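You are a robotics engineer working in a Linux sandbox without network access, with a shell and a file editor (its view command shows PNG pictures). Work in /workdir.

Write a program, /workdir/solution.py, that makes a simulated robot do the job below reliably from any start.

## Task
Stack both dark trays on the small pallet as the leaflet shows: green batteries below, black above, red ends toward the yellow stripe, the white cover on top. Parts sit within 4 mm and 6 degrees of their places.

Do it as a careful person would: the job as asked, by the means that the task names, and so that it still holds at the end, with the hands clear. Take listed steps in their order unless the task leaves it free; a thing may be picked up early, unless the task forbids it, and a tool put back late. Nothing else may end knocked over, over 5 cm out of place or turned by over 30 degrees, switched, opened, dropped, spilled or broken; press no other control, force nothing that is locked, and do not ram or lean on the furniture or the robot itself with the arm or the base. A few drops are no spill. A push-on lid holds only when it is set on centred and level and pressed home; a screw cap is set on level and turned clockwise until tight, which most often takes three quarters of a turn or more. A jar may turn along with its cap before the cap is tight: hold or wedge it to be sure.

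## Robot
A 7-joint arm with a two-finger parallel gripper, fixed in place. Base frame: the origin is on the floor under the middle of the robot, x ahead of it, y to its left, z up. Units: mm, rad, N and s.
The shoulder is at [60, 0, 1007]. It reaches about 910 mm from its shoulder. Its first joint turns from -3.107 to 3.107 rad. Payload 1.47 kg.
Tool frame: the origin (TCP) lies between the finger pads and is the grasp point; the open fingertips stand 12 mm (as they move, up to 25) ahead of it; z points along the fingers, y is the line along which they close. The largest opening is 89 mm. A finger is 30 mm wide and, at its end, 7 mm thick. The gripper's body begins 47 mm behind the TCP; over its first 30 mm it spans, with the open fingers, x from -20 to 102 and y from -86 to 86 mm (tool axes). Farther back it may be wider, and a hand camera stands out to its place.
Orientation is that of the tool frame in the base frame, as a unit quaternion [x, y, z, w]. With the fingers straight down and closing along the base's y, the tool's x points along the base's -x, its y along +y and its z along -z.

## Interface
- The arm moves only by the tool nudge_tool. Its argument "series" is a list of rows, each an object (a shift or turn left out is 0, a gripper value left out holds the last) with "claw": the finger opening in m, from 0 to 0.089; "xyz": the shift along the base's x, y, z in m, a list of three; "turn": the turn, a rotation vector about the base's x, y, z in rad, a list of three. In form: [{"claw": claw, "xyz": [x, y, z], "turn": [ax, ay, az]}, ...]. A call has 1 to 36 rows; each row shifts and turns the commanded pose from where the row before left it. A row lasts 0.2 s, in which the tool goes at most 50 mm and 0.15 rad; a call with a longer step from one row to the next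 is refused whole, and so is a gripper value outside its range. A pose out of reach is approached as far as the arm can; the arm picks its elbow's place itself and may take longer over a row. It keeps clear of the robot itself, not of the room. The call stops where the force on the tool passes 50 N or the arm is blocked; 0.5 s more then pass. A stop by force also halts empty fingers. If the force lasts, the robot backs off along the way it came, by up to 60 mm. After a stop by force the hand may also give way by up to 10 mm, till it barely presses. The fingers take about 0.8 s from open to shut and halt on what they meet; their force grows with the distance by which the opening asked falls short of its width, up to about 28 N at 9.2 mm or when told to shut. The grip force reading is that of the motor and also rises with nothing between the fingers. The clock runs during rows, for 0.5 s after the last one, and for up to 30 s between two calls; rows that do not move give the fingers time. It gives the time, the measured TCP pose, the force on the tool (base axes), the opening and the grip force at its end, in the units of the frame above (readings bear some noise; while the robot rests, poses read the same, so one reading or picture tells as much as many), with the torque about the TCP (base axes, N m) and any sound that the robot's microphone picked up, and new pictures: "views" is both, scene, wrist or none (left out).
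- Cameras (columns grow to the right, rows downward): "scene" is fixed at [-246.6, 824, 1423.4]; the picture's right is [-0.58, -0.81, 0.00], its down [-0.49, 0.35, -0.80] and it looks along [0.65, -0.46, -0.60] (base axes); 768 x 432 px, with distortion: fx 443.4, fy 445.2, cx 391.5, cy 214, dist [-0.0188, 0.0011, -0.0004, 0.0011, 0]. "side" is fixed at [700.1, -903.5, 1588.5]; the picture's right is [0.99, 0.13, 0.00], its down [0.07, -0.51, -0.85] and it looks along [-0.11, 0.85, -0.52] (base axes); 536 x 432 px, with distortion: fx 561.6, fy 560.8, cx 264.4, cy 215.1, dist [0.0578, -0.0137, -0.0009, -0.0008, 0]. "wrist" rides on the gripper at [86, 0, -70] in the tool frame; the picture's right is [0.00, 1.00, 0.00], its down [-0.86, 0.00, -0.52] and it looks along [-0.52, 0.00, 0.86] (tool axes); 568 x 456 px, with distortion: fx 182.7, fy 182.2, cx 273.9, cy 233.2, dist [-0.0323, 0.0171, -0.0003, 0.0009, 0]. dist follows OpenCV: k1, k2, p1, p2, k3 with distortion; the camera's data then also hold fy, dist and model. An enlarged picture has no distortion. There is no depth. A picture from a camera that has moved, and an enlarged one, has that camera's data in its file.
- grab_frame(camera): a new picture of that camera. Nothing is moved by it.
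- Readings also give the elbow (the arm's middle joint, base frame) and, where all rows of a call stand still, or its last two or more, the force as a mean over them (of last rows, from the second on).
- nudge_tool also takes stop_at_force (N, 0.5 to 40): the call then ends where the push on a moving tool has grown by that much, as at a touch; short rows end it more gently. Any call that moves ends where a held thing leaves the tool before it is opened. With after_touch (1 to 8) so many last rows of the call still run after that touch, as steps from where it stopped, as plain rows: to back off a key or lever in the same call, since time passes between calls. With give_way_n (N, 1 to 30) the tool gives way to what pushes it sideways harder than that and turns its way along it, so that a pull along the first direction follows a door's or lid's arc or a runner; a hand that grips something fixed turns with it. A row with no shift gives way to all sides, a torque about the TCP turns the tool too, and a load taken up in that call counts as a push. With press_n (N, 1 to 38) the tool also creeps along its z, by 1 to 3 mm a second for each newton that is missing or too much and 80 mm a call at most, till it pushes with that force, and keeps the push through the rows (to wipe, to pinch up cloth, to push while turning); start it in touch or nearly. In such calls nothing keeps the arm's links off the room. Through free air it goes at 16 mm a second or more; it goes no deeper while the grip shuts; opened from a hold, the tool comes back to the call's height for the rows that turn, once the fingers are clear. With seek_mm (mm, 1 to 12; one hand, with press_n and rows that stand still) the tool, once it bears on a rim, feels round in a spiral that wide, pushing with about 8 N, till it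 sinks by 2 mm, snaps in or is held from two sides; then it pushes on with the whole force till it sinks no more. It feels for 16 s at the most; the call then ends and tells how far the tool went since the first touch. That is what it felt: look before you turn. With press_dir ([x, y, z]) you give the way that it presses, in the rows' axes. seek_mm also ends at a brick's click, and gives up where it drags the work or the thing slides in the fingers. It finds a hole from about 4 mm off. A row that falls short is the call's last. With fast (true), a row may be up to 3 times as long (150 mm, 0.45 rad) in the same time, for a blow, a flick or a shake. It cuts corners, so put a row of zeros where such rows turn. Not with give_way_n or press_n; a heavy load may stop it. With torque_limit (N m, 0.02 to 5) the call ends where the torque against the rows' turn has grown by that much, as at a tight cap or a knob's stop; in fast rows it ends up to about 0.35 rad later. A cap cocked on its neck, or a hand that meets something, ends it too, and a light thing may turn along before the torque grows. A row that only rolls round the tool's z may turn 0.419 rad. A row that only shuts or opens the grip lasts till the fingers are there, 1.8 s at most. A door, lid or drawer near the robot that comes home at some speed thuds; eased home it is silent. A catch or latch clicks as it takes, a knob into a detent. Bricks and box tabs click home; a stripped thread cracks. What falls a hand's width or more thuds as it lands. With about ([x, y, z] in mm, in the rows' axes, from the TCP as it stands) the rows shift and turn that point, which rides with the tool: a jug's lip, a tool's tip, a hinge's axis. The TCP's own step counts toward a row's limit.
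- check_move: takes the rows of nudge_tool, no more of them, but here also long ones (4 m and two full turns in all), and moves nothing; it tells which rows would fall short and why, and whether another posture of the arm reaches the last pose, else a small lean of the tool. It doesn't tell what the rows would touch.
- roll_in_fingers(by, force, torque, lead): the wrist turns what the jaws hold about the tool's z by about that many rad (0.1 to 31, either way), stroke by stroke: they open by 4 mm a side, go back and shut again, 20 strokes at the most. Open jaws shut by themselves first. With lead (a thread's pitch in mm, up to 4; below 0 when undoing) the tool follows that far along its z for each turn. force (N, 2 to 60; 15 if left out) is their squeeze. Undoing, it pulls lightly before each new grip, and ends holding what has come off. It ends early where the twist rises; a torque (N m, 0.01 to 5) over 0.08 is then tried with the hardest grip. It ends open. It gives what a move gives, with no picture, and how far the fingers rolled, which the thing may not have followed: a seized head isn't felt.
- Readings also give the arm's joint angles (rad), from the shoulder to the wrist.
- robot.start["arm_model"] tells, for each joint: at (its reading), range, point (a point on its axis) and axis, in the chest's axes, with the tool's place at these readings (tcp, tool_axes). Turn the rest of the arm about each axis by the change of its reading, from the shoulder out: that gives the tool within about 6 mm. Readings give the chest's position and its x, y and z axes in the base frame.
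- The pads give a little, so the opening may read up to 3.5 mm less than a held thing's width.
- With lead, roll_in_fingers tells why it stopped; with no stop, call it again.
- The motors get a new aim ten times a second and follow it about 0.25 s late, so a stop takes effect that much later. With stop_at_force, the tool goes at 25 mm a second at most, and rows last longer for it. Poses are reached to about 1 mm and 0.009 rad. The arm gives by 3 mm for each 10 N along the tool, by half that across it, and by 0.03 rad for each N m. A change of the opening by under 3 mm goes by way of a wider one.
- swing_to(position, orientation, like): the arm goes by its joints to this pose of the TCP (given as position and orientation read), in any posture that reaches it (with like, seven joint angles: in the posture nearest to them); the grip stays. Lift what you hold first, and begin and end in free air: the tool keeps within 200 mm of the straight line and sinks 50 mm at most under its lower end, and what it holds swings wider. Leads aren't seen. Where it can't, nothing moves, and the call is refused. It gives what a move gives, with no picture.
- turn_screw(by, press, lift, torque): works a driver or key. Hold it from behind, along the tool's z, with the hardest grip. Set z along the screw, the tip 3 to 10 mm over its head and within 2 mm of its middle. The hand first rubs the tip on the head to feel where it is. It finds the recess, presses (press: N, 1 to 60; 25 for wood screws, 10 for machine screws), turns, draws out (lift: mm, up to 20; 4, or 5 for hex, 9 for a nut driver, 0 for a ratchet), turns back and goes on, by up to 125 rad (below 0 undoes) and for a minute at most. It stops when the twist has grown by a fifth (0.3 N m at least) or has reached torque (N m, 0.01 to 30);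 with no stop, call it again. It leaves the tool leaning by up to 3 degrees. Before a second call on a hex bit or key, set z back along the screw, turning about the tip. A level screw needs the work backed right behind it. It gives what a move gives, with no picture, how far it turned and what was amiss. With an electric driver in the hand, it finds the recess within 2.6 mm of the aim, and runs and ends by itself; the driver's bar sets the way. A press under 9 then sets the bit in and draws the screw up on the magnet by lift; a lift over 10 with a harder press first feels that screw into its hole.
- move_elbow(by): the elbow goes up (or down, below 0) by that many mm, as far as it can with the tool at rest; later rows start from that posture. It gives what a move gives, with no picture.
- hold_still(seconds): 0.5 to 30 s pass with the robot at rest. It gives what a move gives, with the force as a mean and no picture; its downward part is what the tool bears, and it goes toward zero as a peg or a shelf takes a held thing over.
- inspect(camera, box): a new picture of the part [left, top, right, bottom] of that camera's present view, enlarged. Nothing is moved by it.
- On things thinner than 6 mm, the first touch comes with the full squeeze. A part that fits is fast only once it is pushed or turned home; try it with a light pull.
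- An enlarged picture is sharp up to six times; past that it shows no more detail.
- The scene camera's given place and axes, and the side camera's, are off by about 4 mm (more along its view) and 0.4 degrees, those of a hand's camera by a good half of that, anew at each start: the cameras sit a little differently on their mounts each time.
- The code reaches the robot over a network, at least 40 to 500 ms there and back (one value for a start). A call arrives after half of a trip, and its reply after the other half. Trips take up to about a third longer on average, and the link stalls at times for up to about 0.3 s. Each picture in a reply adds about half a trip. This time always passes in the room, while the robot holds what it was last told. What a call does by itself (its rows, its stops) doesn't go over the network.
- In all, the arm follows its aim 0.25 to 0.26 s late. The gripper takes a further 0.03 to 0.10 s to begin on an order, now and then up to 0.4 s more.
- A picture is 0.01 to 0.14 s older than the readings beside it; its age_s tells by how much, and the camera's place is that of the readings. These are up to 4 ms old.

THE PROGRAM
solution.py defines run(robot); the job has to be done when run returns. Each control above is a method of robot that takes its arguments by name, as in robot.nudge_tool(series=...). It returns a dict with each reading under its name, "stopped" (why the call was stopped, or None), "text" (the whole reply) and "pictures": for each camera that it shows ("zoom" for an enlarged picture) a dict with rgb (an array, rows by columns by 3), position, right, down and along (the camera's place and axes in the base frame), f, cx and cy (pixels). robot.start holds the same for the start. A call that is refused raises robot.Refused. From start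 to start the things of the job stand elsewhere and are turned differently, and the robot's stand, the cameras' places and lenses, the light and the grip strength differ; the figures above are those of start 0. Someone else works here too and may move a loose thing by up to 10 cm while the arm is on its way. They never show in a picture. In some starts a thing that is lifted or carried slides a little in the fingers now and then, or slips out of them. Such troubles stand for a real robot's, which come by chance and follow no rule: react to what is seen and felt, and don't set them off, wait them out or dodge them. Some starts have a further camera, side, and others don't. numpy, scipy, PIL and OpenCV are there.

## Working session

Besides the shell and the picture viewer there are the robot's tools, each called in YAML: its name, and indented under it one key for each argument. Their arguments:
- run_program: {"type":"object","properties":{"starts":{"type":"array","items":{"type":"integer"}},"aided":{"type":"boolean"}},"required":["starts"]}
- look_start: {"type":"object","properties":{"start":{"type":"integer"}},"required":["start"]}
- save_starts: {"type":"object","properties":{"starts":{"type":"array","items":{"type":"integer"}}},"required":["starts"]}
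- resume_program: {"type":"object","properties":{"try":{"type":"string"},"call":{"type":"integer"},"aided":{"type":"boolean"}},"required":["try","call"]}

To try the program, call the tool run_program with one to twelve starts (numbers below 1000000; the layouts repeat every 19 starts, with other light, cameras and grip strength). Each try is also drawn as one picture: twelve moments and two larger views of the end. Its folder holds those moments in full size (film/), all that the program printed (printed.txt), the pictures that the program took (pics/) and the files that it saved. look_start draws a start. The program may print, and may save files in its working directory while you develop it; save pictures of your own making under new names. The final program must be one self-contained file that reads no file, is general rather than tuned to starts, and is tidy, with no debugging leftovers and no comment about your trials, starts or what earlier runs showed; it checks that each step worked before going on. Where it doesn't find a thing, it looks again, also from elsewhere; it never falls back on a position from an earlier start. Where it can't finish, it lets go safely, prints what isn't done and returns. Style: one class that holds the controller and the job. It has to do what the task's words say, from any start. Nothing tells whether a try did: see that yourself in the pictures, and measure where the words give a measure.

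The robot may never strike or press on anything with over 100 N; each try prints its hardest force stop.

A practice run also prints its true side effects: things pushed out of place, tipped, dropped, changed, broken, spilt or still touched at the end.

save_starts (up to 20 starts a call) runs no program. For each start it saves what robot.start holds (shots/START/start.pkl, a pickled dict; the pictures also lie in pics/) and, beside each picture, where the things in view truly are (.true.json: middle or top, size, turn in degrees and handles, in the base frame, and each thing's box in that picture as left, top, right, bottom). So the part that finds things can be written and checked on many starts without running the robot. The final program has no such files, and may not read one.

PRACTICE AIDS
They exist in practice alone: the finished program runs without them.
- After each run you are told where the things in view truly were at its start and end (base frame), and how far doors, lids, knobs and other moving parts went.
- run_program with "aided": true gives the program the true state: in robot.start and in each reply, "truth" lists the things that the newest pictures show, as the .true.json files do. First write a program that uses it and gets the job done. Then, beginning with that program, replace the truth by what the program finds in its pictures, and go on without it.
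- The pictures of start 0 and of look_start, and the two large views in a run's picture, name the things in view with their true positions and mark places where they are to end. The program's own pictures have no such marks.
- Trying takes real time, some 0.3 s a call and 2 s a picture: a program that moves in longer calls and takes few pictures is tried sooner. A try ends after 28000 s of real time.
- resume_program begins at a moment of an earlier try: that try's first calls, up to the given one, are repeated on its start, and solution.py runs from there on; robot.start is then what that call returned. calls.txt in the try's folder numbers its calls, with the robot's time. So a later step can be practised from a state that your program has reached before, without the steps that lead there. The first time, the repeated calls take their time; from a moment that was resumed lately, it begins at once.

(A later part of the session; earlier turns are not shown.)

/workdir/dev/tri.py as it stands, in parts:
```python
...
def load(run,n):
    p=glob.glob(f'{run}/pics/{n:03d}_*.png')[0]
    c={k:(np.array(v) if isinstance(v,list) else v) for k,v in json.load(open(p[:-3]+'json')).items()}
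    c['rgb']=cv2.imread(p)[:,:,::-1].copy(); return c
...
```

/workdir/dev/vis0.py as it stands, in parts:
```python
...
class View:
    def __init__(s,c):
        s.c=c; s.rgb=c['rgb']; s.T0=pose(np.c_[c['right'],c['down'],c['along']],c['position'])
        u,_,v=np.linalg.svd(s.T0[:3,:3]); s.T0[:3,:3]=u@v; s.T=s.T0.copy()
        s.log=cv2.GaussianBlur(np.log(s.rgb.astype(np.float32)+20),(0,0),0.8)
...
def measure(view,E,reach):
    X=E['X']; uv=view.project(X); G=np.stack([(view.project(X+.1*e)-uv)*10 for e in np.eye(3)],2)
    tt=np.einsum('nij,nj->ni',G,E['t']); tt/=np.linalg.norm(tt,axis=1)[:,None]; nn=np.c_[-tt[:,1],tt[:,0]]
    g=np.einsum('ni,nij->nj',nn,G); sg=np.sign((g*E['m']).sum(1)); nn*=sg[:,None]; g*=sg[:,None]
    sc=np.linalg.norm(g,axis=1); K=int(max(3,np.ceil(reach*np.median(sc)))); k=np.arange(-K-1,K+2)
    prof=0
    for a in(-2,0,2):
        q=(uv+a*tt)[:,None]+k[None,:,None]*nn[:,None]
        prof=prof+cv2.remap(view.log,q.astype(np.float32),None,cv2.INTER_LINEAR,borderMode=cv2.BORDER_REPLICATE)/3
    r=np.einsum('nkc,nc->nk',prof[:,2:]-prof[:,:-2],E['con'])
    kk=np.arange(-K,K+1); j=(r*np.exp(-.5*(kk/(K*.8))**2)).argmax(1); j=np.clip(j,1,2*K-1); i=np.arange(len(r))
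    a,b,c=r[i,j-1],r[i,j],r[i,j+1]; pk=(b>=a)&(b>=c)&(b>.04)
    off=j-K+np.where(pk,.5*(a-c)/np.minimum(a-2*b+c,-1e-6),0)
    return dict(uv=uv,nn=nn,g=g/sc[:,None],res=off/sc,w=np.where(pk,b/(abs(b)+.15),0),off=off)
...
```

View /workdir/v/a.png

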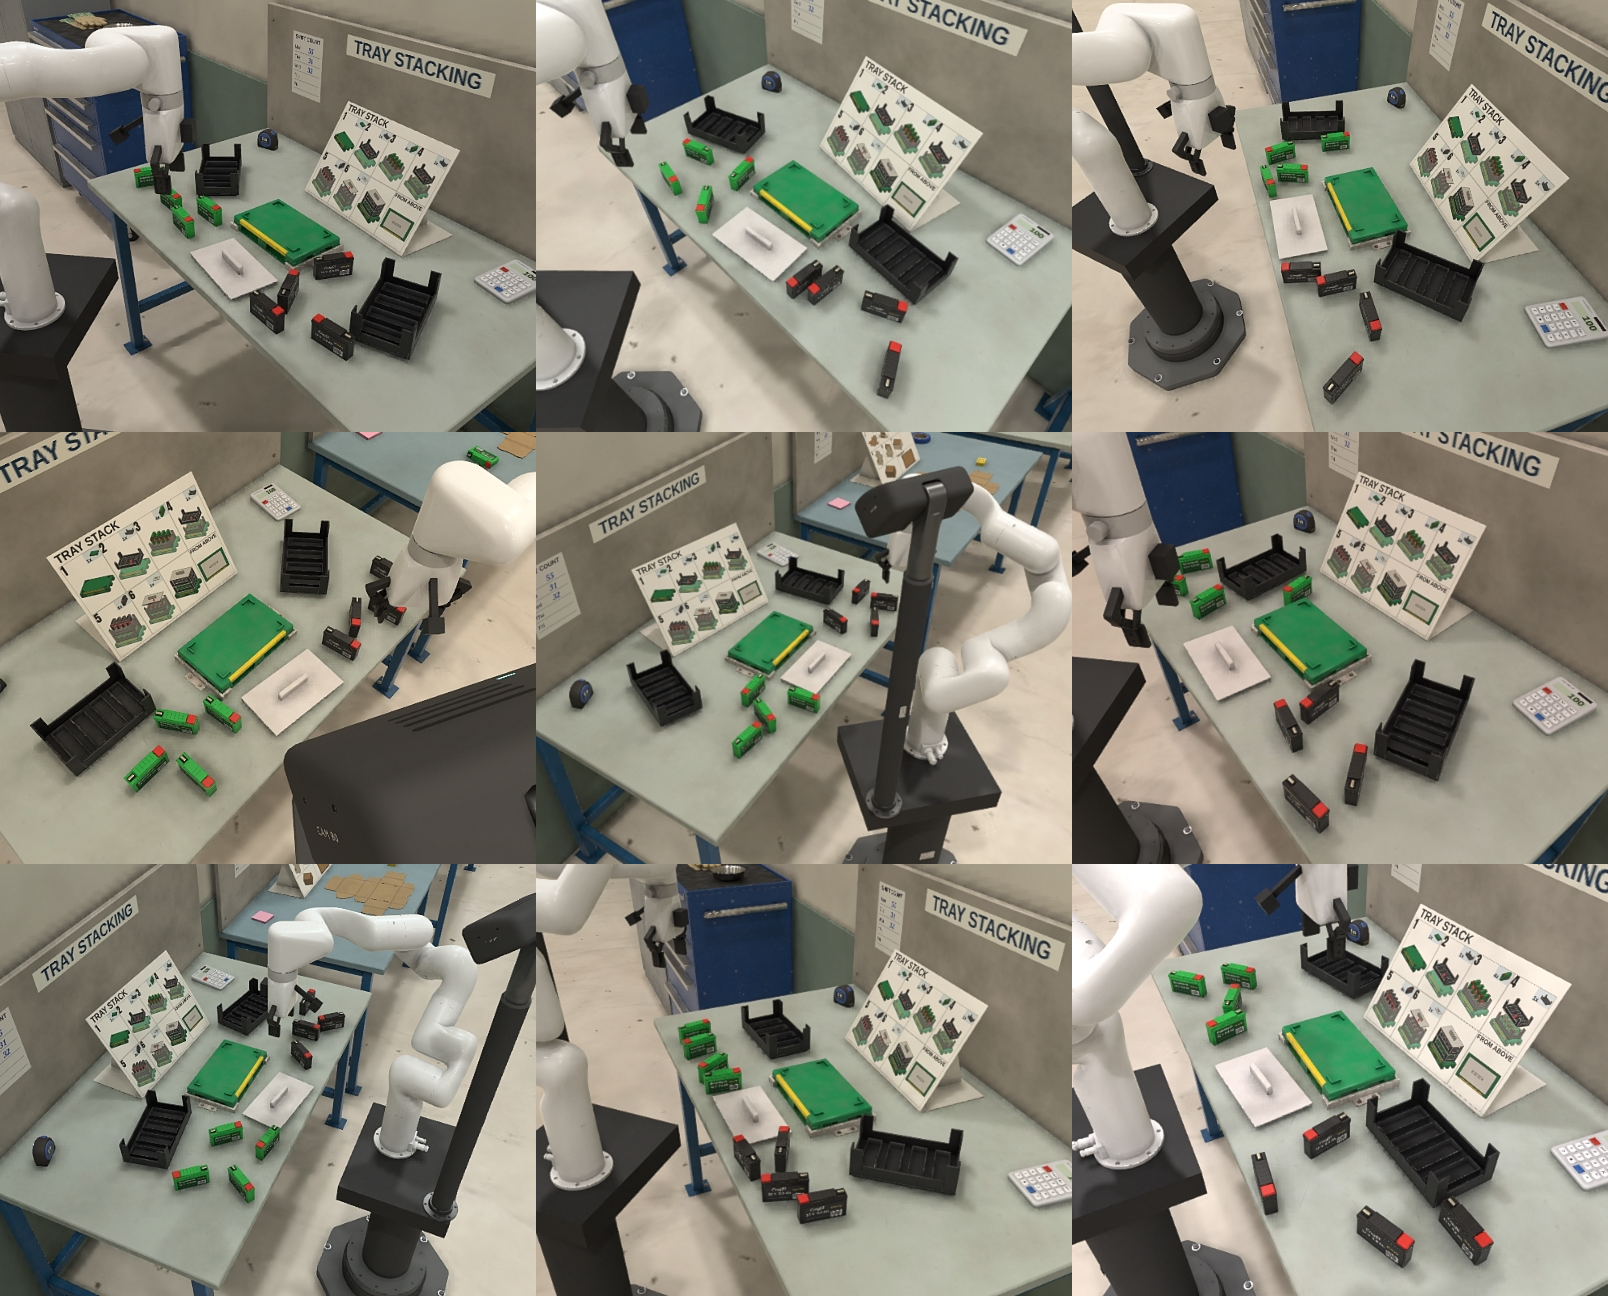

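```bash
mkdir -p /workdir/src; cd /workdir/src; cat > a_geometry.py <<'E'
"""Stack two trays of batteries and a cover on the pallet, in the leaflet's order.

Units are mm, rad and N. A pose is a 4 x 4 matrix in the robot's base frame. A thing's
own frame has its origin in the middle of its underside, x along its length and z up.
A battery's red end lies toward -x, the pallet's yellow stripe toward -y.
"""
from functools import lru_cache
from itertools import product
from types import SimpleNamespace as Record

import cv2
import numpy as np
from numpy.linalg import inv, norm
from scipy.spatial.transform import Rotation

X, Y, Z = np.eye(3)
DEG = np.pi / 180


# ---------------------------------------------------------------- poses

def turn(vector):
    return Rotation.from_rotvec(vector).as_matrix()


def turn_between(start, end):
    """The rotation vector (base axes) that takes one pose's axes to the other's."""
    return Rotation.from_matrix(end[:3, :3] @ start[:3, :3].T).as_rotvec()


def make_pose(axes=np.eye(3), place=(0, 0, 0)):
    pose = np.eye(4)
    pose[:3, :3], pose[:3, 3] = axes, place
    return pose


def level_pose(place, yaw=0.0):
    return make_pose(turn(yaw * Z), place)


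def shifted(pose, shift):
    return make_pose(pose[:3, :3], pose[:3, 3] + shift)


def apply(pose, points):
    return np.asarray(points) @ pose[:3, :3].T + pose[:3, 3]


def heading(vector):
    return np.arctan2(vector[1], vector[0])


def toward(angle):
    return np.array([np.cos(angle), np.sin(angle), 0.0])


def wrap(angle):
    return (angle + np.pi) % (2 * np.pi) - np.pi


def unit(vectors):
    return vectors / (norm(vectors, axis=-1, keepdims=True) + 1e-12)


def dots(a, b):
    return (a * b).sum(-1)


def fingers_down(yaw):
    """Tool axes with the fingers straight down and the camera's side toward yaw."""
    return turn(yaw * Z) @ np.diag([1.0, -1.0, -1.0])


# ---------------------------------------------------------------- shapes

BENCH, DARK, RIM, SHADE = (135, 137, 120), (52, 50, 49), (66, 64, 63), (33, 33, 33)
GREEN, DECK, YELLOW, RED = (60, 150, 62), (45, 125, 70), (200, 170, 45), (195, 60, 52)
WHITE, PAPER, METAL = (190, 178, 170), (200, 190, 170), (205, 195, 170)

DECK_HEIGHT = 40.3      # the pallet's deck over the bench
TRAY_PITCH = 73.7       # from one tray's underside to the next one's
POCKET_FLOOR = 12.2
POCKETS = (-75, -25, 25, 75)
LEAFLET_LEAN = 27 * DEG


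def make_shape(parts, step=3.0):
    """A shape of boxes (x range, y range, z range, colour, bevel), with points along their edges."""
    low = np.array([[min(r) for r in part[:3]] for part in parts], float)
    high = np.array([[max(r) for r in part[:3]] for part in parts], float)
    rows = []
    for lo, hi, part in zip(low, high, parts):
        for along, s, t in product(range(3), (-1, 1), (-1, 1)):
            count = int((hi[along] - lo[along] - 2 * part[4] - 1) / step)
            first, second = s * np.eye(3)[(along + 1) % 3], t * np.eye(3)[(along + 2) % 3]
            middle = (lo + hi) / 2 + (first + second) * (hi - lo) / 2
            rows += [np.r_[middle + (k - (count - 1) / 2) * step * np.eye(3)[along], first, second, part[4]]
                     for k in range(count)]
    rows = np.array(rows)
    corners = np.array(list(product(*zip(low.min(0), high.max(0)))))
    return Record(low=low, high=high, colour=np.array([part[3] for part in parts], float), corners=corners,
                  points=rows[:, :3], first=rows[:, 3:6], second=rows[:, 6:9], bevel=rows[:, 9])


def tray_parts():
    floor = POCKET_FLOOR
    parts = [((-110, 110), (-65, 65), (7.3, floor), DARK, .7)]
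    for s in (-1, 1):
        parts += [((-110, 110), (s * 61, s * 65), (floor, 40.2), DARK, .7),
                  ((s * 106, s * 110), (-65, 65), (floor, 34.3), DARK, .7)]
        for t in (-1, 1):
            parts += [((s * 84.3, s * 110), (t * 61, t * 65), (floor, 81), DARK, .7),
                      ((s * 106, s * 110), (t * 41.3, t * 65), (floor, 81), DARK, .7)]
        for x in POCKETS:
            parts += [((x + s * 15.4, x + s * 16.7), (-52.1, 52.1), (floor, 26), RIM, 0),
                      ((x - 16.7, x + 16.7), (s * 50.8, s * 52.1), (floor, 26), RIM, 0)]
    return parts


def pallet_parts():
    deck = DECK_HEIGHT
    parts = [((-129.5, 129.5), (-79.4, 79.4), (deck - 14, deck), DECK, 2),
             ((-98.5, 98.5), (-79.8, -70.7), (deck - 12, deck + .4), YELLOW, 0)]
    for s, t in product((-1, 1), repeat=2):
        parts += [((s * 86, s * 110.3), (t * 60.8, t * 65.3), (deck, deck + 7), DECK, .8),
                  ((s * 105.7, s * 110.3), (t * 41, t * 65.3), (deck, deck + 7), DECK, .8)]
    return parts


def battery_parts(colour):
    return [((-47.4, 47.4), (-11.6, 11.6), (0, 45), colour, 1),
            ((-48, 48), (-12.4, 12.4), (45, 52.6), colour, .8),
            ((-27.2, 27), (-11.5, 11.5), (52.6, 57.6), colour, 1),
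            ((-46.8, -28.1), (-10.7, 10.7), (52.6, 58), RED, 1),
            ((29.5, 44.8), (-6, 6), (52.6, 55), SHADE, .5),
            ((31.2, 44.1), (-2.4, 2.4), (55, 57.4), METAL, .3)]


SHAPES = {
    'tray': make_shape(tray_parts(), 4),
    'pallet': make_shape(pallet_parts()),
    'green': make_shape(battery_parts(GREEN), 2),
    'black': make_shape(battery_parts(DARK), 2),
    'cover': make_shape([((-109.8, 109.8), (-64.8, 64.8), (9.7, 12.2), WHITE, .7),
                         ((-44.3, 44.3), (-8.1, 8.1), (12.2, 38), WHITE, 2.5)]),
    'leaflet': make_shape([((-210, 210), (0, 3), (0, 297), PAPER, 0)], 6),
}


def fingertip(opening):
    """How far the fingertips stand ahead of the TCP; the fingers swing on links."""
    return np.sqrt(53.2 ** 2 - (opening / 2 - 10) ** 2) - 28.2


@lru_cache(maxsize=None)
def hand_shape(opening, margin=0.0):
    """The gripper, its camera and the wrist, in the tool frame."""
    tip, half = fingertip(opening), opening / 2
    boxes = [((-24, 24), (-50, 50), (-80, -47)), ((-52, 36), (-52, 52), (-140, -72)),
             ((-48, 48), (-48, 48), (-290, -140))]
    if not margin:
        boxes += [((68, 103), (-14, 14), (-90, -54)), ((30, 70), (-8, 8), (-115, -78))]
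    for s in (-1, 1):
        boxes += [((-15, 15), (s * half, s * (half + 7)), (tip - 40, tip - 2)),
                  ((-13, 13), (s * half, s * (half + 7)), (tip - 5, tip)),
                  ((-8, 8), (s * half, s * (half + 13)), (tip - 40, tip - 9)),
                  ((-5, 5), (s * half, s * (half + 13)), (tip - 12, tip - 6.5)),
                  ((-16, 16), (s * (half - 2), s * (half + 17)), (tip - 53, tip - 40)),
                  ((-16, 16), (s * max(half - 25, 0), s * (half + 30)), (tip - 80, tip - 51)),
                  ((-8, 8), (s * half, s * (half + 43)), (tip - 90, tip - 57))]
    return make_shape([[(min(r) - margin, max(r) + margin) for r in box] + [SHADE, 0] for box in boxes], 5)


def cast(shape, pose, origin, rays):
    """How far each ray goes to the shape, and the shaded colour of the face that it meets."""
    origin, rays = (origin - pose[:3, 3]) @ pose[:3, :3], rays @ pose[:3, :3]
    scale = (1 / np.where(abs(rays) < 1e-9, 1e-9, rays)).astype(np.float32)
    a, b = (shape.low - origin).astype(np.float32), (shape.high - origin).astype(np.float32)
    spans = [(np.outer(scale[:, k], a[:, k]), np.outer(scale[:, k], b[:, k])) for k in range(3)]
    near = np.array([np.minimum(*span) for span in spans])
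    enter, leave = near.max(0), np.min([np.maximum(*span) for span in spans], 0)
    enter[(enter > leave) | (enter < 0)] = np.inf
    each, part = np.arange(len(rays)), enter.argmin(1)
    axis = near[:, each, part].argmax(0)
    upward = -np.sign(rays[each, axis]) * pose[2, axis]
    return enter[each, part], shape.colour[part] * (.5 + .5 * np.maximum(upward, -.3))[:, None]


def gap(shape, pose, other, other_pose, limit=30.0):
    """The distance between two shapes, up to the limit; 0 where they overlap."""
    least = limit
    for a, b, between in ((shape, other, inv(other_pose) @ pose), (other, shape, inv(pose) @ other_pose)):
        corners = apply(between, a.corners)
        if (corners.min(0) > b.corners[-1] + least).any() or (corners.max(0) < b.corners[0] - least).any():
            return least
        points = apply(between, a.points)
        points = points[((points > b.corners[0] - least) & (points < b.corners[-1] + least)).all(1)]
        if len(points):
            squares = sum(np.maximum(np.maximum(b.low[:, k] - points[:, k, None],
                                                points[:, k, None] - b.high[:, k]), 0) ** 2 for k in range(3))
            least = min(least, np.sqrt(squares.min()))
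    return least


E
cat > b_vision.py <<'E'
# ---------------------------------------------------------------- pictures

def camera_pose(picture):
    u, _, v = np.linalg.svd(np.c_[picture['right'], picture['down'], picture['along']])
    return make_pose(u @ v, picture['position'])


def make_view(picture, mount=np.eye(4), hand=None):
    """A picture with its camera, put right by mount; hand is the (shape, pose) that blocks the view."""
    rgb = np.asarray(picture['rgb'], np.float32)
    return Record(rgb=rgb, log=cv2.GaussianBlur(np.log(rgb + 20), (0, 0), .8), hand=hand, colours=None,
                  pose=camera_pose(picture) @ mount, size=np.array(rgb.shape[1::-1]),
                  focal=np.array([picture['f'], picture.get('fy', picture['f'])]),
                  centre=np.array([picture['cx'], picture['cy']]), dist=picture.get('dist'))


def project(view, points):
    local = (points - view.pose[:3, 3]) @ view.pose[:3, :3]
    depth = np.maximum(local[..., 2], 1)
    x, y = local[..., 0] / depth, local[..., 1] / depth
    if view.dist is not None:
        k1, k2, p1, p2, k3 = view.dist
        r = x * x + y * y
        capped = np.minimum(r, 5)
        gain = 1 + capped * (k1 + capped * (k2 + capped * k3))
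        x, y = (x * gain + 2 * p1 * x * y + p2 * (r + 2 * x * x),
                y * gain + 2 * p2 * x * y + p1 * (r + 2 * y * y))
    return np.stack([x, y], -1) * view.focal + view.centre


def ramp(values, zero, one):
    return np.clip((values - zero) / (one - zero), 0, 1)


COLOURS = ('red', 'green', 'yellow', 'dark', 'pale', 'bright', 'bench', 'shown')


def colour_maps(view):
    """For each of COLOURS a map of how well each pixel belongs to it, judged against the bench's colour."""
    if view.colours is None:
        rgb = cv2.GaussianBlur(view.rgb, (0, 0), .6) + 4
        shown = np.ones(rgb.shape[:2], np.uint8)
        if view.hand:
            shape, pose = view.hand
            for low, high in zip(shape.low, shape.high):
                outline = project(view, apply(pose, list(product(*np.linspace(low, high, 5).T))))
                cv2.fillConvexPoly(shown, cv2.convexHull(outline.clip(-3000, 3000).astype(np.int32)), 0)
        r, g, b = rgb.transpose(2, 0, 1)
        tint = np.log(g * g / (r * b)) / 2
        plain = (shown > 0) & (g > 70) & (tint > .04) & (tint < .13) & (abs(np.log(r / b) - .13) < .17)
        r, g, b = (rgb / (np.median(rgb[plain], 0) if plain.sum() > 2000 else BENCH)).transpose(2, 0, 1)
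        tint, light = np.log(g * g / (r * b)) / 2, (r + g + b) / 3
        maps = dict(red=ramp(r / np.maximum(g, b), 1.35, 1.8),
                    green=ramp(g / np.maximum(r, b), 1.1, 1.25),
                    yellow=ramp(np.minimum(r, 1.2 * g) / b, 1.6, 2.2) * ramp(g / r, 1.3, 1.1),
                    dark=ramp(np.maximum(np.maximum(r, g), b), .68, .52) * ramp(tint, .3, .15),
                    pale=ramp(tint, -.03, -.06) * ramp(light, .75, .95) * ramp(tint, -.25, -.18),
                    bright=ramp(light, .7, 1.1) * ramp(abs(tint), .3, .15),
                    bench=ramp(abs(tint), .05, .025) * ramp(light, .45, .6), shown=shown)
        view.colours = np.pad(np.array([maps[name] * shown for name in COLOURS], np.float32),
                              ((0, 0), (1, 1), (1, 1)))
    return view.colours


def colour_at(view, colour, points):
    pixels = np.clip(project(view, points) + 1.5, 0, view.size + 1).astype(int)
    return colour_maps(view)[colour, pixels[..., 1], pixels[..., 0]]


# ---------------------------------------------------------------- finding things by their colours

def patch(xs, ys, z, colour, weight, under=None, count=(6, 4)):
    """Points of a pattern; with under, a point counts only where its whole column has the colour."""
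    places = list(product(np.linspace(*xs, count[0]), np.linspace(*ys, count[1])))
    return [(x, y, z, x, y, z if under is None else under, COLOURS.index(colour), weight / len(places))
            for x, y in places]


def frame(x, y, z, colour, weight, under=None, count=(8, 5)):
    """The same, round a rectangle."""
    return (patch((-x, x), (-y, y), z, colour, weight / 2, under, (count[0], 2)) +
            patch((-x, x), (-.8 * y, .8 * y), z, colour, weight / 2, under, (2, count[1])))


def make_pattern(points, turns, step, rest=np.eye(4), period=2 * np.pi):
    """A pattern whose first patch anchors the search; rest is the thing's pose on a level place."""
    rows = np.array(points)
    colour = rows[:, 6].astype(int)
    anchor = rows[:np.argmax(np.r_[(rows[:, 6:] != rows[0, 6:]).any(1), True])]
    return Record(top=rows[:, :3], bottom=rows[:, 3:6], colour=colour, weight=rows[:, 7], step=step, rest=rest,
                  anchor=anchor[:, :3].mean(0), yaws=np.arange(turns) * period / turns)


def battery_pattern(body):
    return make_pattern(patch((-43, -32), (-6, 6), 58, 'red', .3, count=(3, 3)) +
                        patch((-22, 24), (-8, 8), 57, body, .3, count=(6, 3)) +
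                        patch((-20, 44), (-9, 9), 51, 'bench', -.3, count=(6, 2)) +
                        patch((34, 41), (0, 0), 57, 'bright', .15, count=(3, 1)) +
                        frame(55, 19, 54, 'bench', .25) + frame(45, 9, 3, 'bench', -.3) +
                        patch((-37, -37), (-17, 17), 58, 'red', -.2, count=(1, 2)), 60, 3)


def leaflet_pattern():
    rest = make_pose(turn(-LEAFLET_LEAN * X))
    rows = np.array(patch((-150, 150), (40, 120), 0, 'bench', -.001) +
                    patch((-203, 203), (7, 7), 0, 'pale', .4, count=(14, 1)) +
                    patch((-203, 203), (30, 200), 0, 'pale', .6, count=(2, 8)) +
                    patch((-200, 200), (-9, -9), 0, 'pale', -.4, count=(14, 1)) +
                    patch((-220, 220), (30, 200), 0, 'pale', -.4, count=(2, 8)))[24:]
    rows[:, :3] = rows[:, 3:6] = apply(rest, rows[:, [0, 2, 1]])
    return make_pattern(rows, 120, 10, rest)


PATTERNS = {
    'pallet': [make_pattern(patch((-90, 90), (-75, -75), 41, 'yellow', .4, count=(9, 1)) +
                            frame(120, 60, 40, 'green', .3) + patch((-90, 90), (-40, 40), 40, 'green', .3) +
                            frame(140, 90, 40, 'green', -.5, under=20) +
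                            patch((-108, 108), (-75, -75), 41, 'yellow', -.1, count=(2, 1)), 90, 5)],
    'tray': [make_pattern(patch((-80, 80), (-40, 40), 20, 'dark', .3) +
                          frame(104, 59, 33, 'dark', .5, under=10) +
                          patch((-107, 107), (-62, 62), 75, 'dark', .2, under=45, count=(2, 2)) +
                          frame(119, 74, 33, 'dark', -.6, under=8), 36, 8, period=np.pi)],
    'cover': [make_pattern(patch((-80, 80), (-40, 40), 12, 'pale', .4) + frame(104, 59, 12, 'pale', .6) +
                           frame(117, 72, 12, 'pale', -.7), 36, 8, period=np.pi)],
    'green': [battery_pattern('green')],
    'black': [battery_pattern('dark')],
    'leaflet': [leaflet_pattern()],
}


def pattern_scores(view, pattern, anchors, yaw):
    axes = turn(yaw * Z)
    places = (anchors - axes @ pattern.anchor)[:, None].astype(np.float32)
    values = colour_at(view, pattern.colour, places + pattern.top @ axes.T)
    column = (pattern.top != pattern.bottom).any(1)
    if column.any():
        below = colour_at(view, pattern.colour[column], places + pattern.bottom[column] @ axes.T)
        values[:, column] = np.minimum(values[:, column], below)
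    return values @ pattern.weight


def match_pattern(view, pattern, centre, radius, least=.5, most=6):
    """Poses within the radius of centre, and on its level, where the pattern's colours fit; best first."""
    span = radius + norm(pattern.anchor[:2])
    line = np.arange(-span, span, pattern.step)
    grid = np.stack(np.meshgrid(line, line, [pattern.anchor[2]], indexing='ij'), -1)[:, :, 0] + centre
    window = (5, 5) if pattern.step == 8 else (1, 1)
    anchors = grid[cv2.blur(colour_at(view, pattern.colour[0], grid), window) > .6]
    if not len(anchors):
        return []
    scores = np.array([pattern_scores(view, pattern, anchors, yaw) for yaw in pattern.yaws])
    yaws, scores = pattern.yaws[scores.argmax(0)], scores.max(0)
    nearby = np.array(list(product(range(-2, 3), range(-2, 3), [0]))) * pattern.step / 3
    found = []
    while scores.max() > least - .1 and len(found) < most:
        best = scores.argmax()
        scores[norm(anchors - anchors[best], axis=1) < 6 * pattern.step] = -1
        fine_yaws = yaws[best] + np.arange(-2, 3) * pattern.yaws[1] / 3
        fine = np.array([pattern_scores(view, pattern, anchors[best] + nearby, yaw) for yaw in fine_yaws])
        k, j = np.nonzero(fine > fine.max() - .01)
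        yaw = fine_yaws[k].mean()
        place = anchors[best] + nearby[j].mean(0) - turn(yaw * Z) @ pattern.anchor
        if fine.max() > least and norm(place - centre) < radius:
            found.append((fine.max(), level_pose(place, yaw) @ pattern.rest))
    return sorted(found, key=lambda match: -match[0])


# ---------------------------------------------------------------- fitting a shape to its edges

def visible_edges(view, shape, pose, others):
    """The shape's edge points that show in the view, with the change of colour expected across them."""
    eye, axes = view.pose[:3, 3], pose[:3, :3]
    points, first, second = apply(pose, shape.points), shape.first @ axes.T, shape.second @ axes.T
    rays, pixels = unit(points - eye), project(view, points)
    facing = np.array([dots(first, rays) < 0, dots(second, rays) < 0])
    keep = facing.any(0) & ((pixels > 4) & (pixels < view.size - 5)).all(1)
    points, first, second, rays, bevel = (a[keep] for a in (points, first, second, rays, shape.bevel))
    outline = ~facing.all(0)[keep]
    along = np.cross(first, second)
    across = unit(np.cross(along, rays))
    across *= np.where(dots(across, first + second) < 0, -1, 1)[:, None]
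    probes = unit(np.vstack([points, points + .4 * across, points - .4 * across]) - eye)
    depth, colour = np.full(len(probes), np.inf), np.tile(np.array(BENCH, float), (len(probes), 1))
    for body, body_pose in [(shape, pose)] + others + ([view.hand] if view.hand else []):
        reach, shade = cast(body, body_pose, eye, probes)
        nearer = reach < depth
        depth[nearer], colour[nearer] = reach[nearer], shade[nearer]
    depth, colour = depth.reshape(3, -1), np.log(colour + 20).reshape(3, -1, 3)
    contrast, distance = colour[1] - colour[2], norm(points - eye, axis=1)
    keep = (depth[0] > distance - .3) & (depth[1] > distance - 2) & (norm(contrast, axis=1) > .1)
    share = np.where(outline, dots(across, first) < dots(across, second), .5)[:, None]
    points = points - bevel[:, None] * (share * first + (1 - share) * second)
    return Record(points=apply(inv(pose), points[keep]), along=along[keep] @ axes, across=across[keep] @ axes,
                  contrast=unit(contrast[keep]),
                  weight=(np.minimum(norm(contrast, axis=1) / .6, 1) * np.where(outline, 1, .4))[keep])


def edge_profiles(view, edges, pose, reach):
    """How strongly the picture shows each edge at 25 offsets across it, from -reach to reach."""
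    points = apply(pose, edges.points)
    pixels = project(view, points)
    slopes = np.stack([project(view, points + .1 * axis) - pixels for axis in np.eye(3)], 2) * 10
    along = unit(np.einsum('nij,nj->ni', slopes, edges.along @ pose[:3, :3].T))
    across = np.c_[-along[:, 1], along[:, 0]]
    direction = np.einsum('ni,nij->nj', across, slopes)
    side = np.sign(dots(direction, edges.across @ pose[:3, :3].T))[:, None]
    scale = norm(direction, axis=1)
    spacing = np.maximum(reach * scale / 12, .25)
    line = pixels[:, None] + (np.arange(-12, 13) * spacing[:, None])[..., None] * (across * side)[:, None]
    half = (across * side * np.maximum(spacing * .7, 1)[:, None])[:, None]
    change = sum(sign * cv2.remap(view.log, (line + sign * half + shift * along[:, None]).astype(np.float32),
                                  None, cv2.INTER_LINEAR, borderMode=cv2.BORDER_REPLICATE)
                 for sign in (-1, 1) for shift in (-1, 1)) / 2
    return Record(points=points, direction=unit(direction * side), spacing=spacing / scale, pixel=1 / scale,
                  strength=np.einsum('nkc,nc->nk', change, edges.contrast))


def edge_offsets(profiles):
    """Where each edge lies in its profile (mm), and how sure that is."""
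    strength, each = profiles.strength, np.arange(len(profiles.strength))
    peak = (strength * np.exp(-.5 * (np.arange(-12, 13) / 10) ** 2)).argmax(1).clip(1, 23)
    a, b, c = strength[each, peak - 1], strength[each, peak], strength[each, peak + 1]
    good = (b > .03) & (b >= a - .1 * b) & (b >= c - .1 * b)
    fine = np.clip(.5 * (a - c) / np.minimum(a - 2 * b + c, -1e-6), -1, 1)
    return (peak - 12 + fine) * profiles.spacing, np.where(good, b / (abs(b) + .12), 0)


def motion_slopes(profiles, frame_pose):
    """How far each edge moves for a shift along, or a turn about, the axes of a frame."""
    axes, arms = frame_pose[:3, :3], profiles.points - frame_pose[:3, 3]
    return np.c_[profiles.direction @ axes, np.cross(arms, profiles.direction) @ axes]


def motion(step):
    return make_pose(turn(step[3:]), step[:3])


def fit_pose(views, shape, pose, slack, others=(), pivot=None):
    """Fit a shape to the pictures' edges. Returns its pose and the share of its edges that were found.

    slack is how far the first guess may be off: three shifts and three turns in the frame pivot.
    """
    pivot = make_pose(place=pose[:3, 3]) if pivot is None else pivot
    slack, guess, total = np.maximum(slack, 1e-6), pose, np.zeros(6)
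    random = np.random.default_rng(0)
    lever = norm(apply(pose, shape.corners) - pivot[:3, 3], axis=1).max()
    widest = max(slack[:3].max(), .7 * lever * slack[3:].max())
    support = 0.0
    searches = [share for share in (1, .45, .2) if share * widest > 1.2]
    for stage, size in enumerate(searches + [2.0, 1.5, 1.2, 1.0]):
        if stage <= len(searches):
            sets = [(view, visible_edges(view, shape, pose, list(others))) for view in views]
            sets = [(view, edges) for view, edges in sets if len(edges.points) > 8]
            if not sets:
                return guess, 0.0
            weight = np.concatenate([edges.weight for _, edges in sets])
        reach = 1.6 * size * widest if stage < len(searches) else size
        each = [vars(edge_profiles(view, edges, pose, reach)) for view, edges in sets]
        profiles = Record(**{key: np.concatenate([one[key] for one in each]) for key in each[0]})
        slopes = motion_slopes(profiles, pivot)
        if stage < len(searches):
            some = random.permutation(len(weight))[:500]
            steps = np.vstack([np.zeros(6), random.uniform(-1, 1, (3000, 6)) * slack * size])
            cells = np.rint(steps @ (slopes / profiles.spacing[:, None])[some].T).clip(-13, 13).astype(int) + 13
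            votes = profiles.strength[some].clip(0)
            votes = np.pad(votes / (votes + .15) * weight[some, None], ((0, 0), (1, 1)))
            step = steps[votes[np.arange(len(some)), cells].sum(1).argmax()]
        else:
            offsets, sure = edge_offsets(profiles)
            tolerance = np.maximum(size / 2.5, .6 * profiles.pixel)
            step = np.zeros(6)
            for _ in range(3):
                trust = weight * sure / (1 + ((offsets - slopes @ step) / tolerance) ** 2) ** 2
                step = np.linalg.solve(slopes.T @ (slopes * trust[:, None]) + np.diag(slack ** -2),
                                       slopes.T @ (trust * offsets) - total * slack ** -2)
            support = weight @ ((sure > .3) & (abs(offsets - slopes @ step) < 1.5 * tolerance)) / weight.sum()
        total = total + step
        pose = pivot @ motion(total) @ inv(pivot) @ guess
    return pose, support


def fit_mount(views, shape, pose):
    """Fit a shape at rest together with the error in the hand camera's mounting, which it puts right."""
    mount = np.eye(4)
    stiffness = np.diag(np.r_[1e-3, 1e-3, 1e-3, 1e9, 1e9, 1, .02, .02, .02, 2e3, 2e3, 2e3])
    for reach in (7, 6, 5, 4, 3, 2, 1.5, 1.2, 1.2, 1.2):
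        pivot, normal, pull = make_pose(place=pose[:3, 3]), stiffness.copy(), np.zeros(12)
        for view in views:
            edges = visible_edges(view, shape, pose, [])
            if len(edges.points) > 8:
                profiles = edge_profiles(view, edges, pose, reach)
                offsets, sure = edge_offsets(profiles)
                slopes = np.c_[motion_slopes(profiles, pivot), -motion_slopes(profiles, view.pose)]
                trust = edges.weight * sure / (1 + (2.5 * offsets / reach) ** 2) ** 2
                normal += slopes.T @ (slopes * trust[:, None])
                pull += slopes.T @ (trust * offsets)
        step = np.linalg.solve(normal, pull)
        pose, mount = pivot @ motion(step[:6]) @ inv(pivot) @ pose, mount @ motion(step[6:])
        for view in views:
            view.pose = view.pose @ motion(step[6:])
    return pose, mount


E
cd ../dev; cat > t_pal.py <<'E'
import pickle,time,sys
exec(open('../src/a_geometry.py').read()+open('../src/b_vision.py').read())
np.set_printoptions(precision=1,suppress=True)
for s in range(19):
    st=pickle.load(open(f'shots/{s}/start.pkl','rb')); o=''
    for c in ('scene','side'):
        v=make_view(st['pictures'][c]); t=time.time()
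        m=match_pattern(v,PATTERNS['pallet'][0],np.array([60,0,740.]),900,.3)
        o+=f' {c} {time.time()-t:.1f}s '+' '.join(f'{a:.2f} {p[:2,3]} {heading(p[:3,0])/DEG:.0f}' for a,p in m)
    print(s,o)
E
python3 t_pal.py
```

```text
0  scene 0.4s 1.00 [578.3 369.7] -45 0.83 [559.1 383.5] -48 0.68 [596.4 347.9] -43 0.64 [537.  410.7] -48 0.56 [622.3 324.6] -44 side 0.4s 1.00 [584.8 367.5] -46 0.80 [598.5 347.1] -43 0.63 [561.  389.5] -49 0.61 [623.2 326.5] -38 0.54 [535.9 415.1] -48 0.50 [649.7 297.9] -43
1  scene 0.4s 1.00 [544.  253.8] -45 0.74 [580.2 219.1] -50 0.71 [531.2 269.1] -52 0.62 [600.6 195.4] -51 0.56 [503.9 299.7] -47 0.49 [472.8 327.9] -40 side 0.3s 0.97 [550.  267.3] -45 0.77 [567.5 248.5] -43 0.65 [527.3 289.6] -46 0.65 [590.4 228.9] -42 0.57 [507.4 311.9] -48 0.53 [612.7 206.6] -42
2  scene 0.2s 0.91 [578.3 437.2] -45 0.61 [602.7 413.3] -45 0.57 [546.4 469.6] -47 0.53 [626.2 388.1] -47 0.53 [518.8 496.5] -44 side 0.4s 1.00 [578.  430.1] -45 0.75 [557.2 454.4] -41 0.69 [611.2 404.8] -47 0.58 [500.8 499. ] -36 0.55 [626.9 380.6] -45 0.54 [531.5 475.2] -44
3  scene 0.4s 1.00 [482.6 468.1] -45 0.74 [462.5 495.1] -43 0.73 [520.2 432.8] -49 0.60 [435.  523.5] -43 0.56 [544.8 410.4] -49 0.39 [174.6 529.1] -56 side 0.3s 1.00 [472.9 478.3] -44 0.79 [456.9 495.5] -49 0.71 [497.6 458.3] -47 0.62 [423.8 526.7] -41 0.58 [525.1 428.3] -49 0.51 [407.1 540.1] -46
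4  scene 0.4s 1.00 [616.5 333. ] -44 0.71 [586.5 364.1] -40 0.67 [642.1 307.2] -43 0.62 [555.2 391.1] -39 0.56 [665.6 285.8] -44 side 0.4s 1.00 [619.  327.8] -46 0.73 [645.2 300.5] -49 0.68 [598.9 348.4] -50 0.61 [668.6 277.2] -49 0.56 [574.  375.9] -47 0.35 [327.3 350.2] 104
5  scene 0.4s 1.00 [446.1 370.6] -46 0.76 [471.7 347. ] -48 0.67 [425.  392.4] -50 0.62 [495.1 321.6] -50 0.55 [400.2 419.7] -47 0.53 [508.8 316.3] -37 side 0.4s 1.00 [443.3 369.7] -45 0.77 [417.4 395.8] -40 0.72 [468.6 347.2] -49 0.63 [393.5 415.2] -39 0.60 [493.3 324.2] -48 0.52 [365.6 439.8] -37
6  scene 0.6s 1.00 [ 573.5 -155.8] -91 0.76 [ 575.9 -172.1] -82 0.71 [ 577.4 -123.2] -87 0.63 [ 572.9 -228.4] -96 0.61 [576.5 -87.3] -87 0.51 [ 565.8 -259.3] -99 side 0.4s 1.00 [ 571.  -159.7] -91 0.73 [ 575.8 -128.2] -87 0.70 [ 572.  -201.6] -94 0.62 [572.3 -88.1] -86 0.61 [ 570.6 -232.8] -96 0.51 [573.2 -61.5] -87
7  scene 0.4s 1.00 [579.1 343.9] -45 0.80 [592.2 333. ] -37 0.78 [566.3 359.2] -51 0.63 [632.2 288.6] -51 0.58 [529.1 398.1] -41 side 0.4s 1.00 [564.6 377.1] -45 0.73 [579.5 359.6] -41 0.71 [534.8 405.6] -41 0.62 [511.5 429.1] -40 0.60 [617.4 326.9] -48
8  scene 0.4s 1.00 [551.5 329.6] -45 0.73 [534.1 343.5] -48 0.72 [583.9 300.3] -48 0.61 [607.7 270.2] -51 0.61 [504.  377.8] -41 0.49 [479.9 400.8] -40 side 0.3s 1.00 [548.4 333.8] -45 0.72 [575.9 304.9] -49 0.68 [524.4 355.1] -48 0.60 [502.5 381.8] -43 0.60 [601.3 275.9] -51
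9  scene 0.4s 1.00 [544.8 332.5] -45 0.75 [568.6 307.2] -49 0.66 [525.6 352.6] -49 0.63 [594.7 279.2] -51 0.53 [500.3 379.1] -47 0.45 [610.7 265.6] -45 side 0.4s 1.00 [539.1 337.7] -45 0.72 [565.2 313.9] -49 0.65 [514.1 366.9] -47 0.62 [593.6 285.5] -49 0.60 [486.5 390.8] -40 0.44 [607.5 270.1] -45
10  scene 0.3s 1.00 [541.3 338.1] -44 0.74 [521.3 355.2] -45 0.67 [566.3 313.4] -41 0.57 [476.5 397.5] -40 0.55 [591.2 289.6] -41 side 0.4s 1.00 [542.8 339.6] -43 0.77 [533.5 351.5] -53 0.67 [565.1 316.9] -43 0.64 [484.5 391.6] -38 0.59 [594.7 290.4] -49
11  scene 0.4s 1.00 [513.8 366.4] -47 0.72 [543.3 339.2] -48 0.66 [487.1 393.7] -49 0.60 [564.7 310.9] -51 0.55 [464.8 418.4] -47 side 0.4s 1.00 [513.1 363.6] -45 0.75 [538.  339.5] -49 0.67 [493.3 382. ] -49 0.63 [563.7 308.1] -51 0.58 [463.5 414.9] -42 0.31 [ 97.4 530.3] 58
12  scene 0.5s 1.00 [448.1 360.7] -44 0.78 [436.3 375.9] -51 0.71 [479.3 334.3] -49 0.62 [504.1 306.5] -50 0.61 [398.3 411.6] -39 0.46 [391.9 426.1] -53 side 0.4s 1.00 [447.5 373.5] -45 0.73 [428.2 397.8] -42 0.72 [483.8 342. ] -49 0.60 [397.7 424.1] -41 0.56 [507.2 310.9] -51 0.46 [391.2 434.3] -53
13  scene 0.4s 1.00 [556.4 311.6] -47 0.74 [586.  284.3] -49 0.72 [538.6 330.5] -49 0.63 [607.  259.2] -51 0.59 [510.8 361.8] -43 side 0.4s 1.00 [547.7 337.9] -45 0.74 [574.7 310.9] -51 0.65 [524.6 365.7] -48 0.60 [603.5 276.5] -53 0.56 [495.2 392.2] -40 0.33 [167.8 418.7] 129
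14  scene 0.4s 1.00 [557.6 338.3] -45 0.71 [523.7 371.5] -40 0.68 [584.2 310.1] -43 0.59 [507.7 391. ] -45 0.56 [606.8 290.4] -44 side 0.5s 0.96 [539.3 341.7] -45 0.81 [553.3 324.6] -41 0.66 [508.2 370.8] -40 0.62 [594.5 281.5] -51 0.58 [489.8 388. ] -45 0.31 [501.7 460.5] -130
15  scene 0.4s 1.00 [621.2 -40.5] -91 0.72 [621.4   2.8] -85 0.71 [621.6 -63.5] -88 0.62 [ 618.8 -107.8] -96 0.62 [620.5  36.1] -85 0.51 [ 620.2 -136.7] -96 side 0.4s 1.00 [623.5 -48.8] -89 0.79 [623.2 -27.7] -93 0.70 [621.6 -74. ] -88 0.62 [621.6   5.2] -92 0.60 [ 624.  -120.2] -94 0.51 [625.9  32.6] -94
16  scene 0.5s 1.00 [439.4 448.4] -45 0.77 [466.9 423.9] -49 0.69 [419.9 471.2] -44 0.62 [492.7 391.9] -51 0.62 [392.9 499.6] -41 side 0.5s 1.00 [440.7 440.8] -46 0.84 [463.2 421.9] -48 0.67 [415.9 466.7] -48 0.64 [481.2 396.5] -47 0.56 [506.1 370.2] -51 0.55 [394.5 489.9] -47
17  scene 0.5s 1.00 [523.9  40.1] -90 0.76 [523.5  75.7] -85 0.70 [521.6  16. ] -88 0.64 [523.6 103.3] -85 0.63 [521.3 -27.8] -96 0.51 [516.  146.3] -81 side 0.3s 1.00 [519.6  44.2] -91 0.78 [518.7  23.3] -86 0.72 [517.3  68.1] -94 0.63 [516.3 -22.5] -96 0.60 [518.1 109.4] -85 0.53 [525.  -44.2] -91
18  scene 0.4s 1.00 [547.3 329.3] -45 0.74 [576. 301.] -49 0.73 [527.7 352.4] -42 0.63 [599.4 276.4] -49 0.57 [505.7 370.2] -48 0.48 [488.6 390.5] -49 side 0.4s 1.00 [541.8 337.8] -45 0.71 [571.7 309.1] -49 0.65 [510.9 370.4] -40 0.61 [592.8 282.7] -51 0.56 [490.6 387.6] -45
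```

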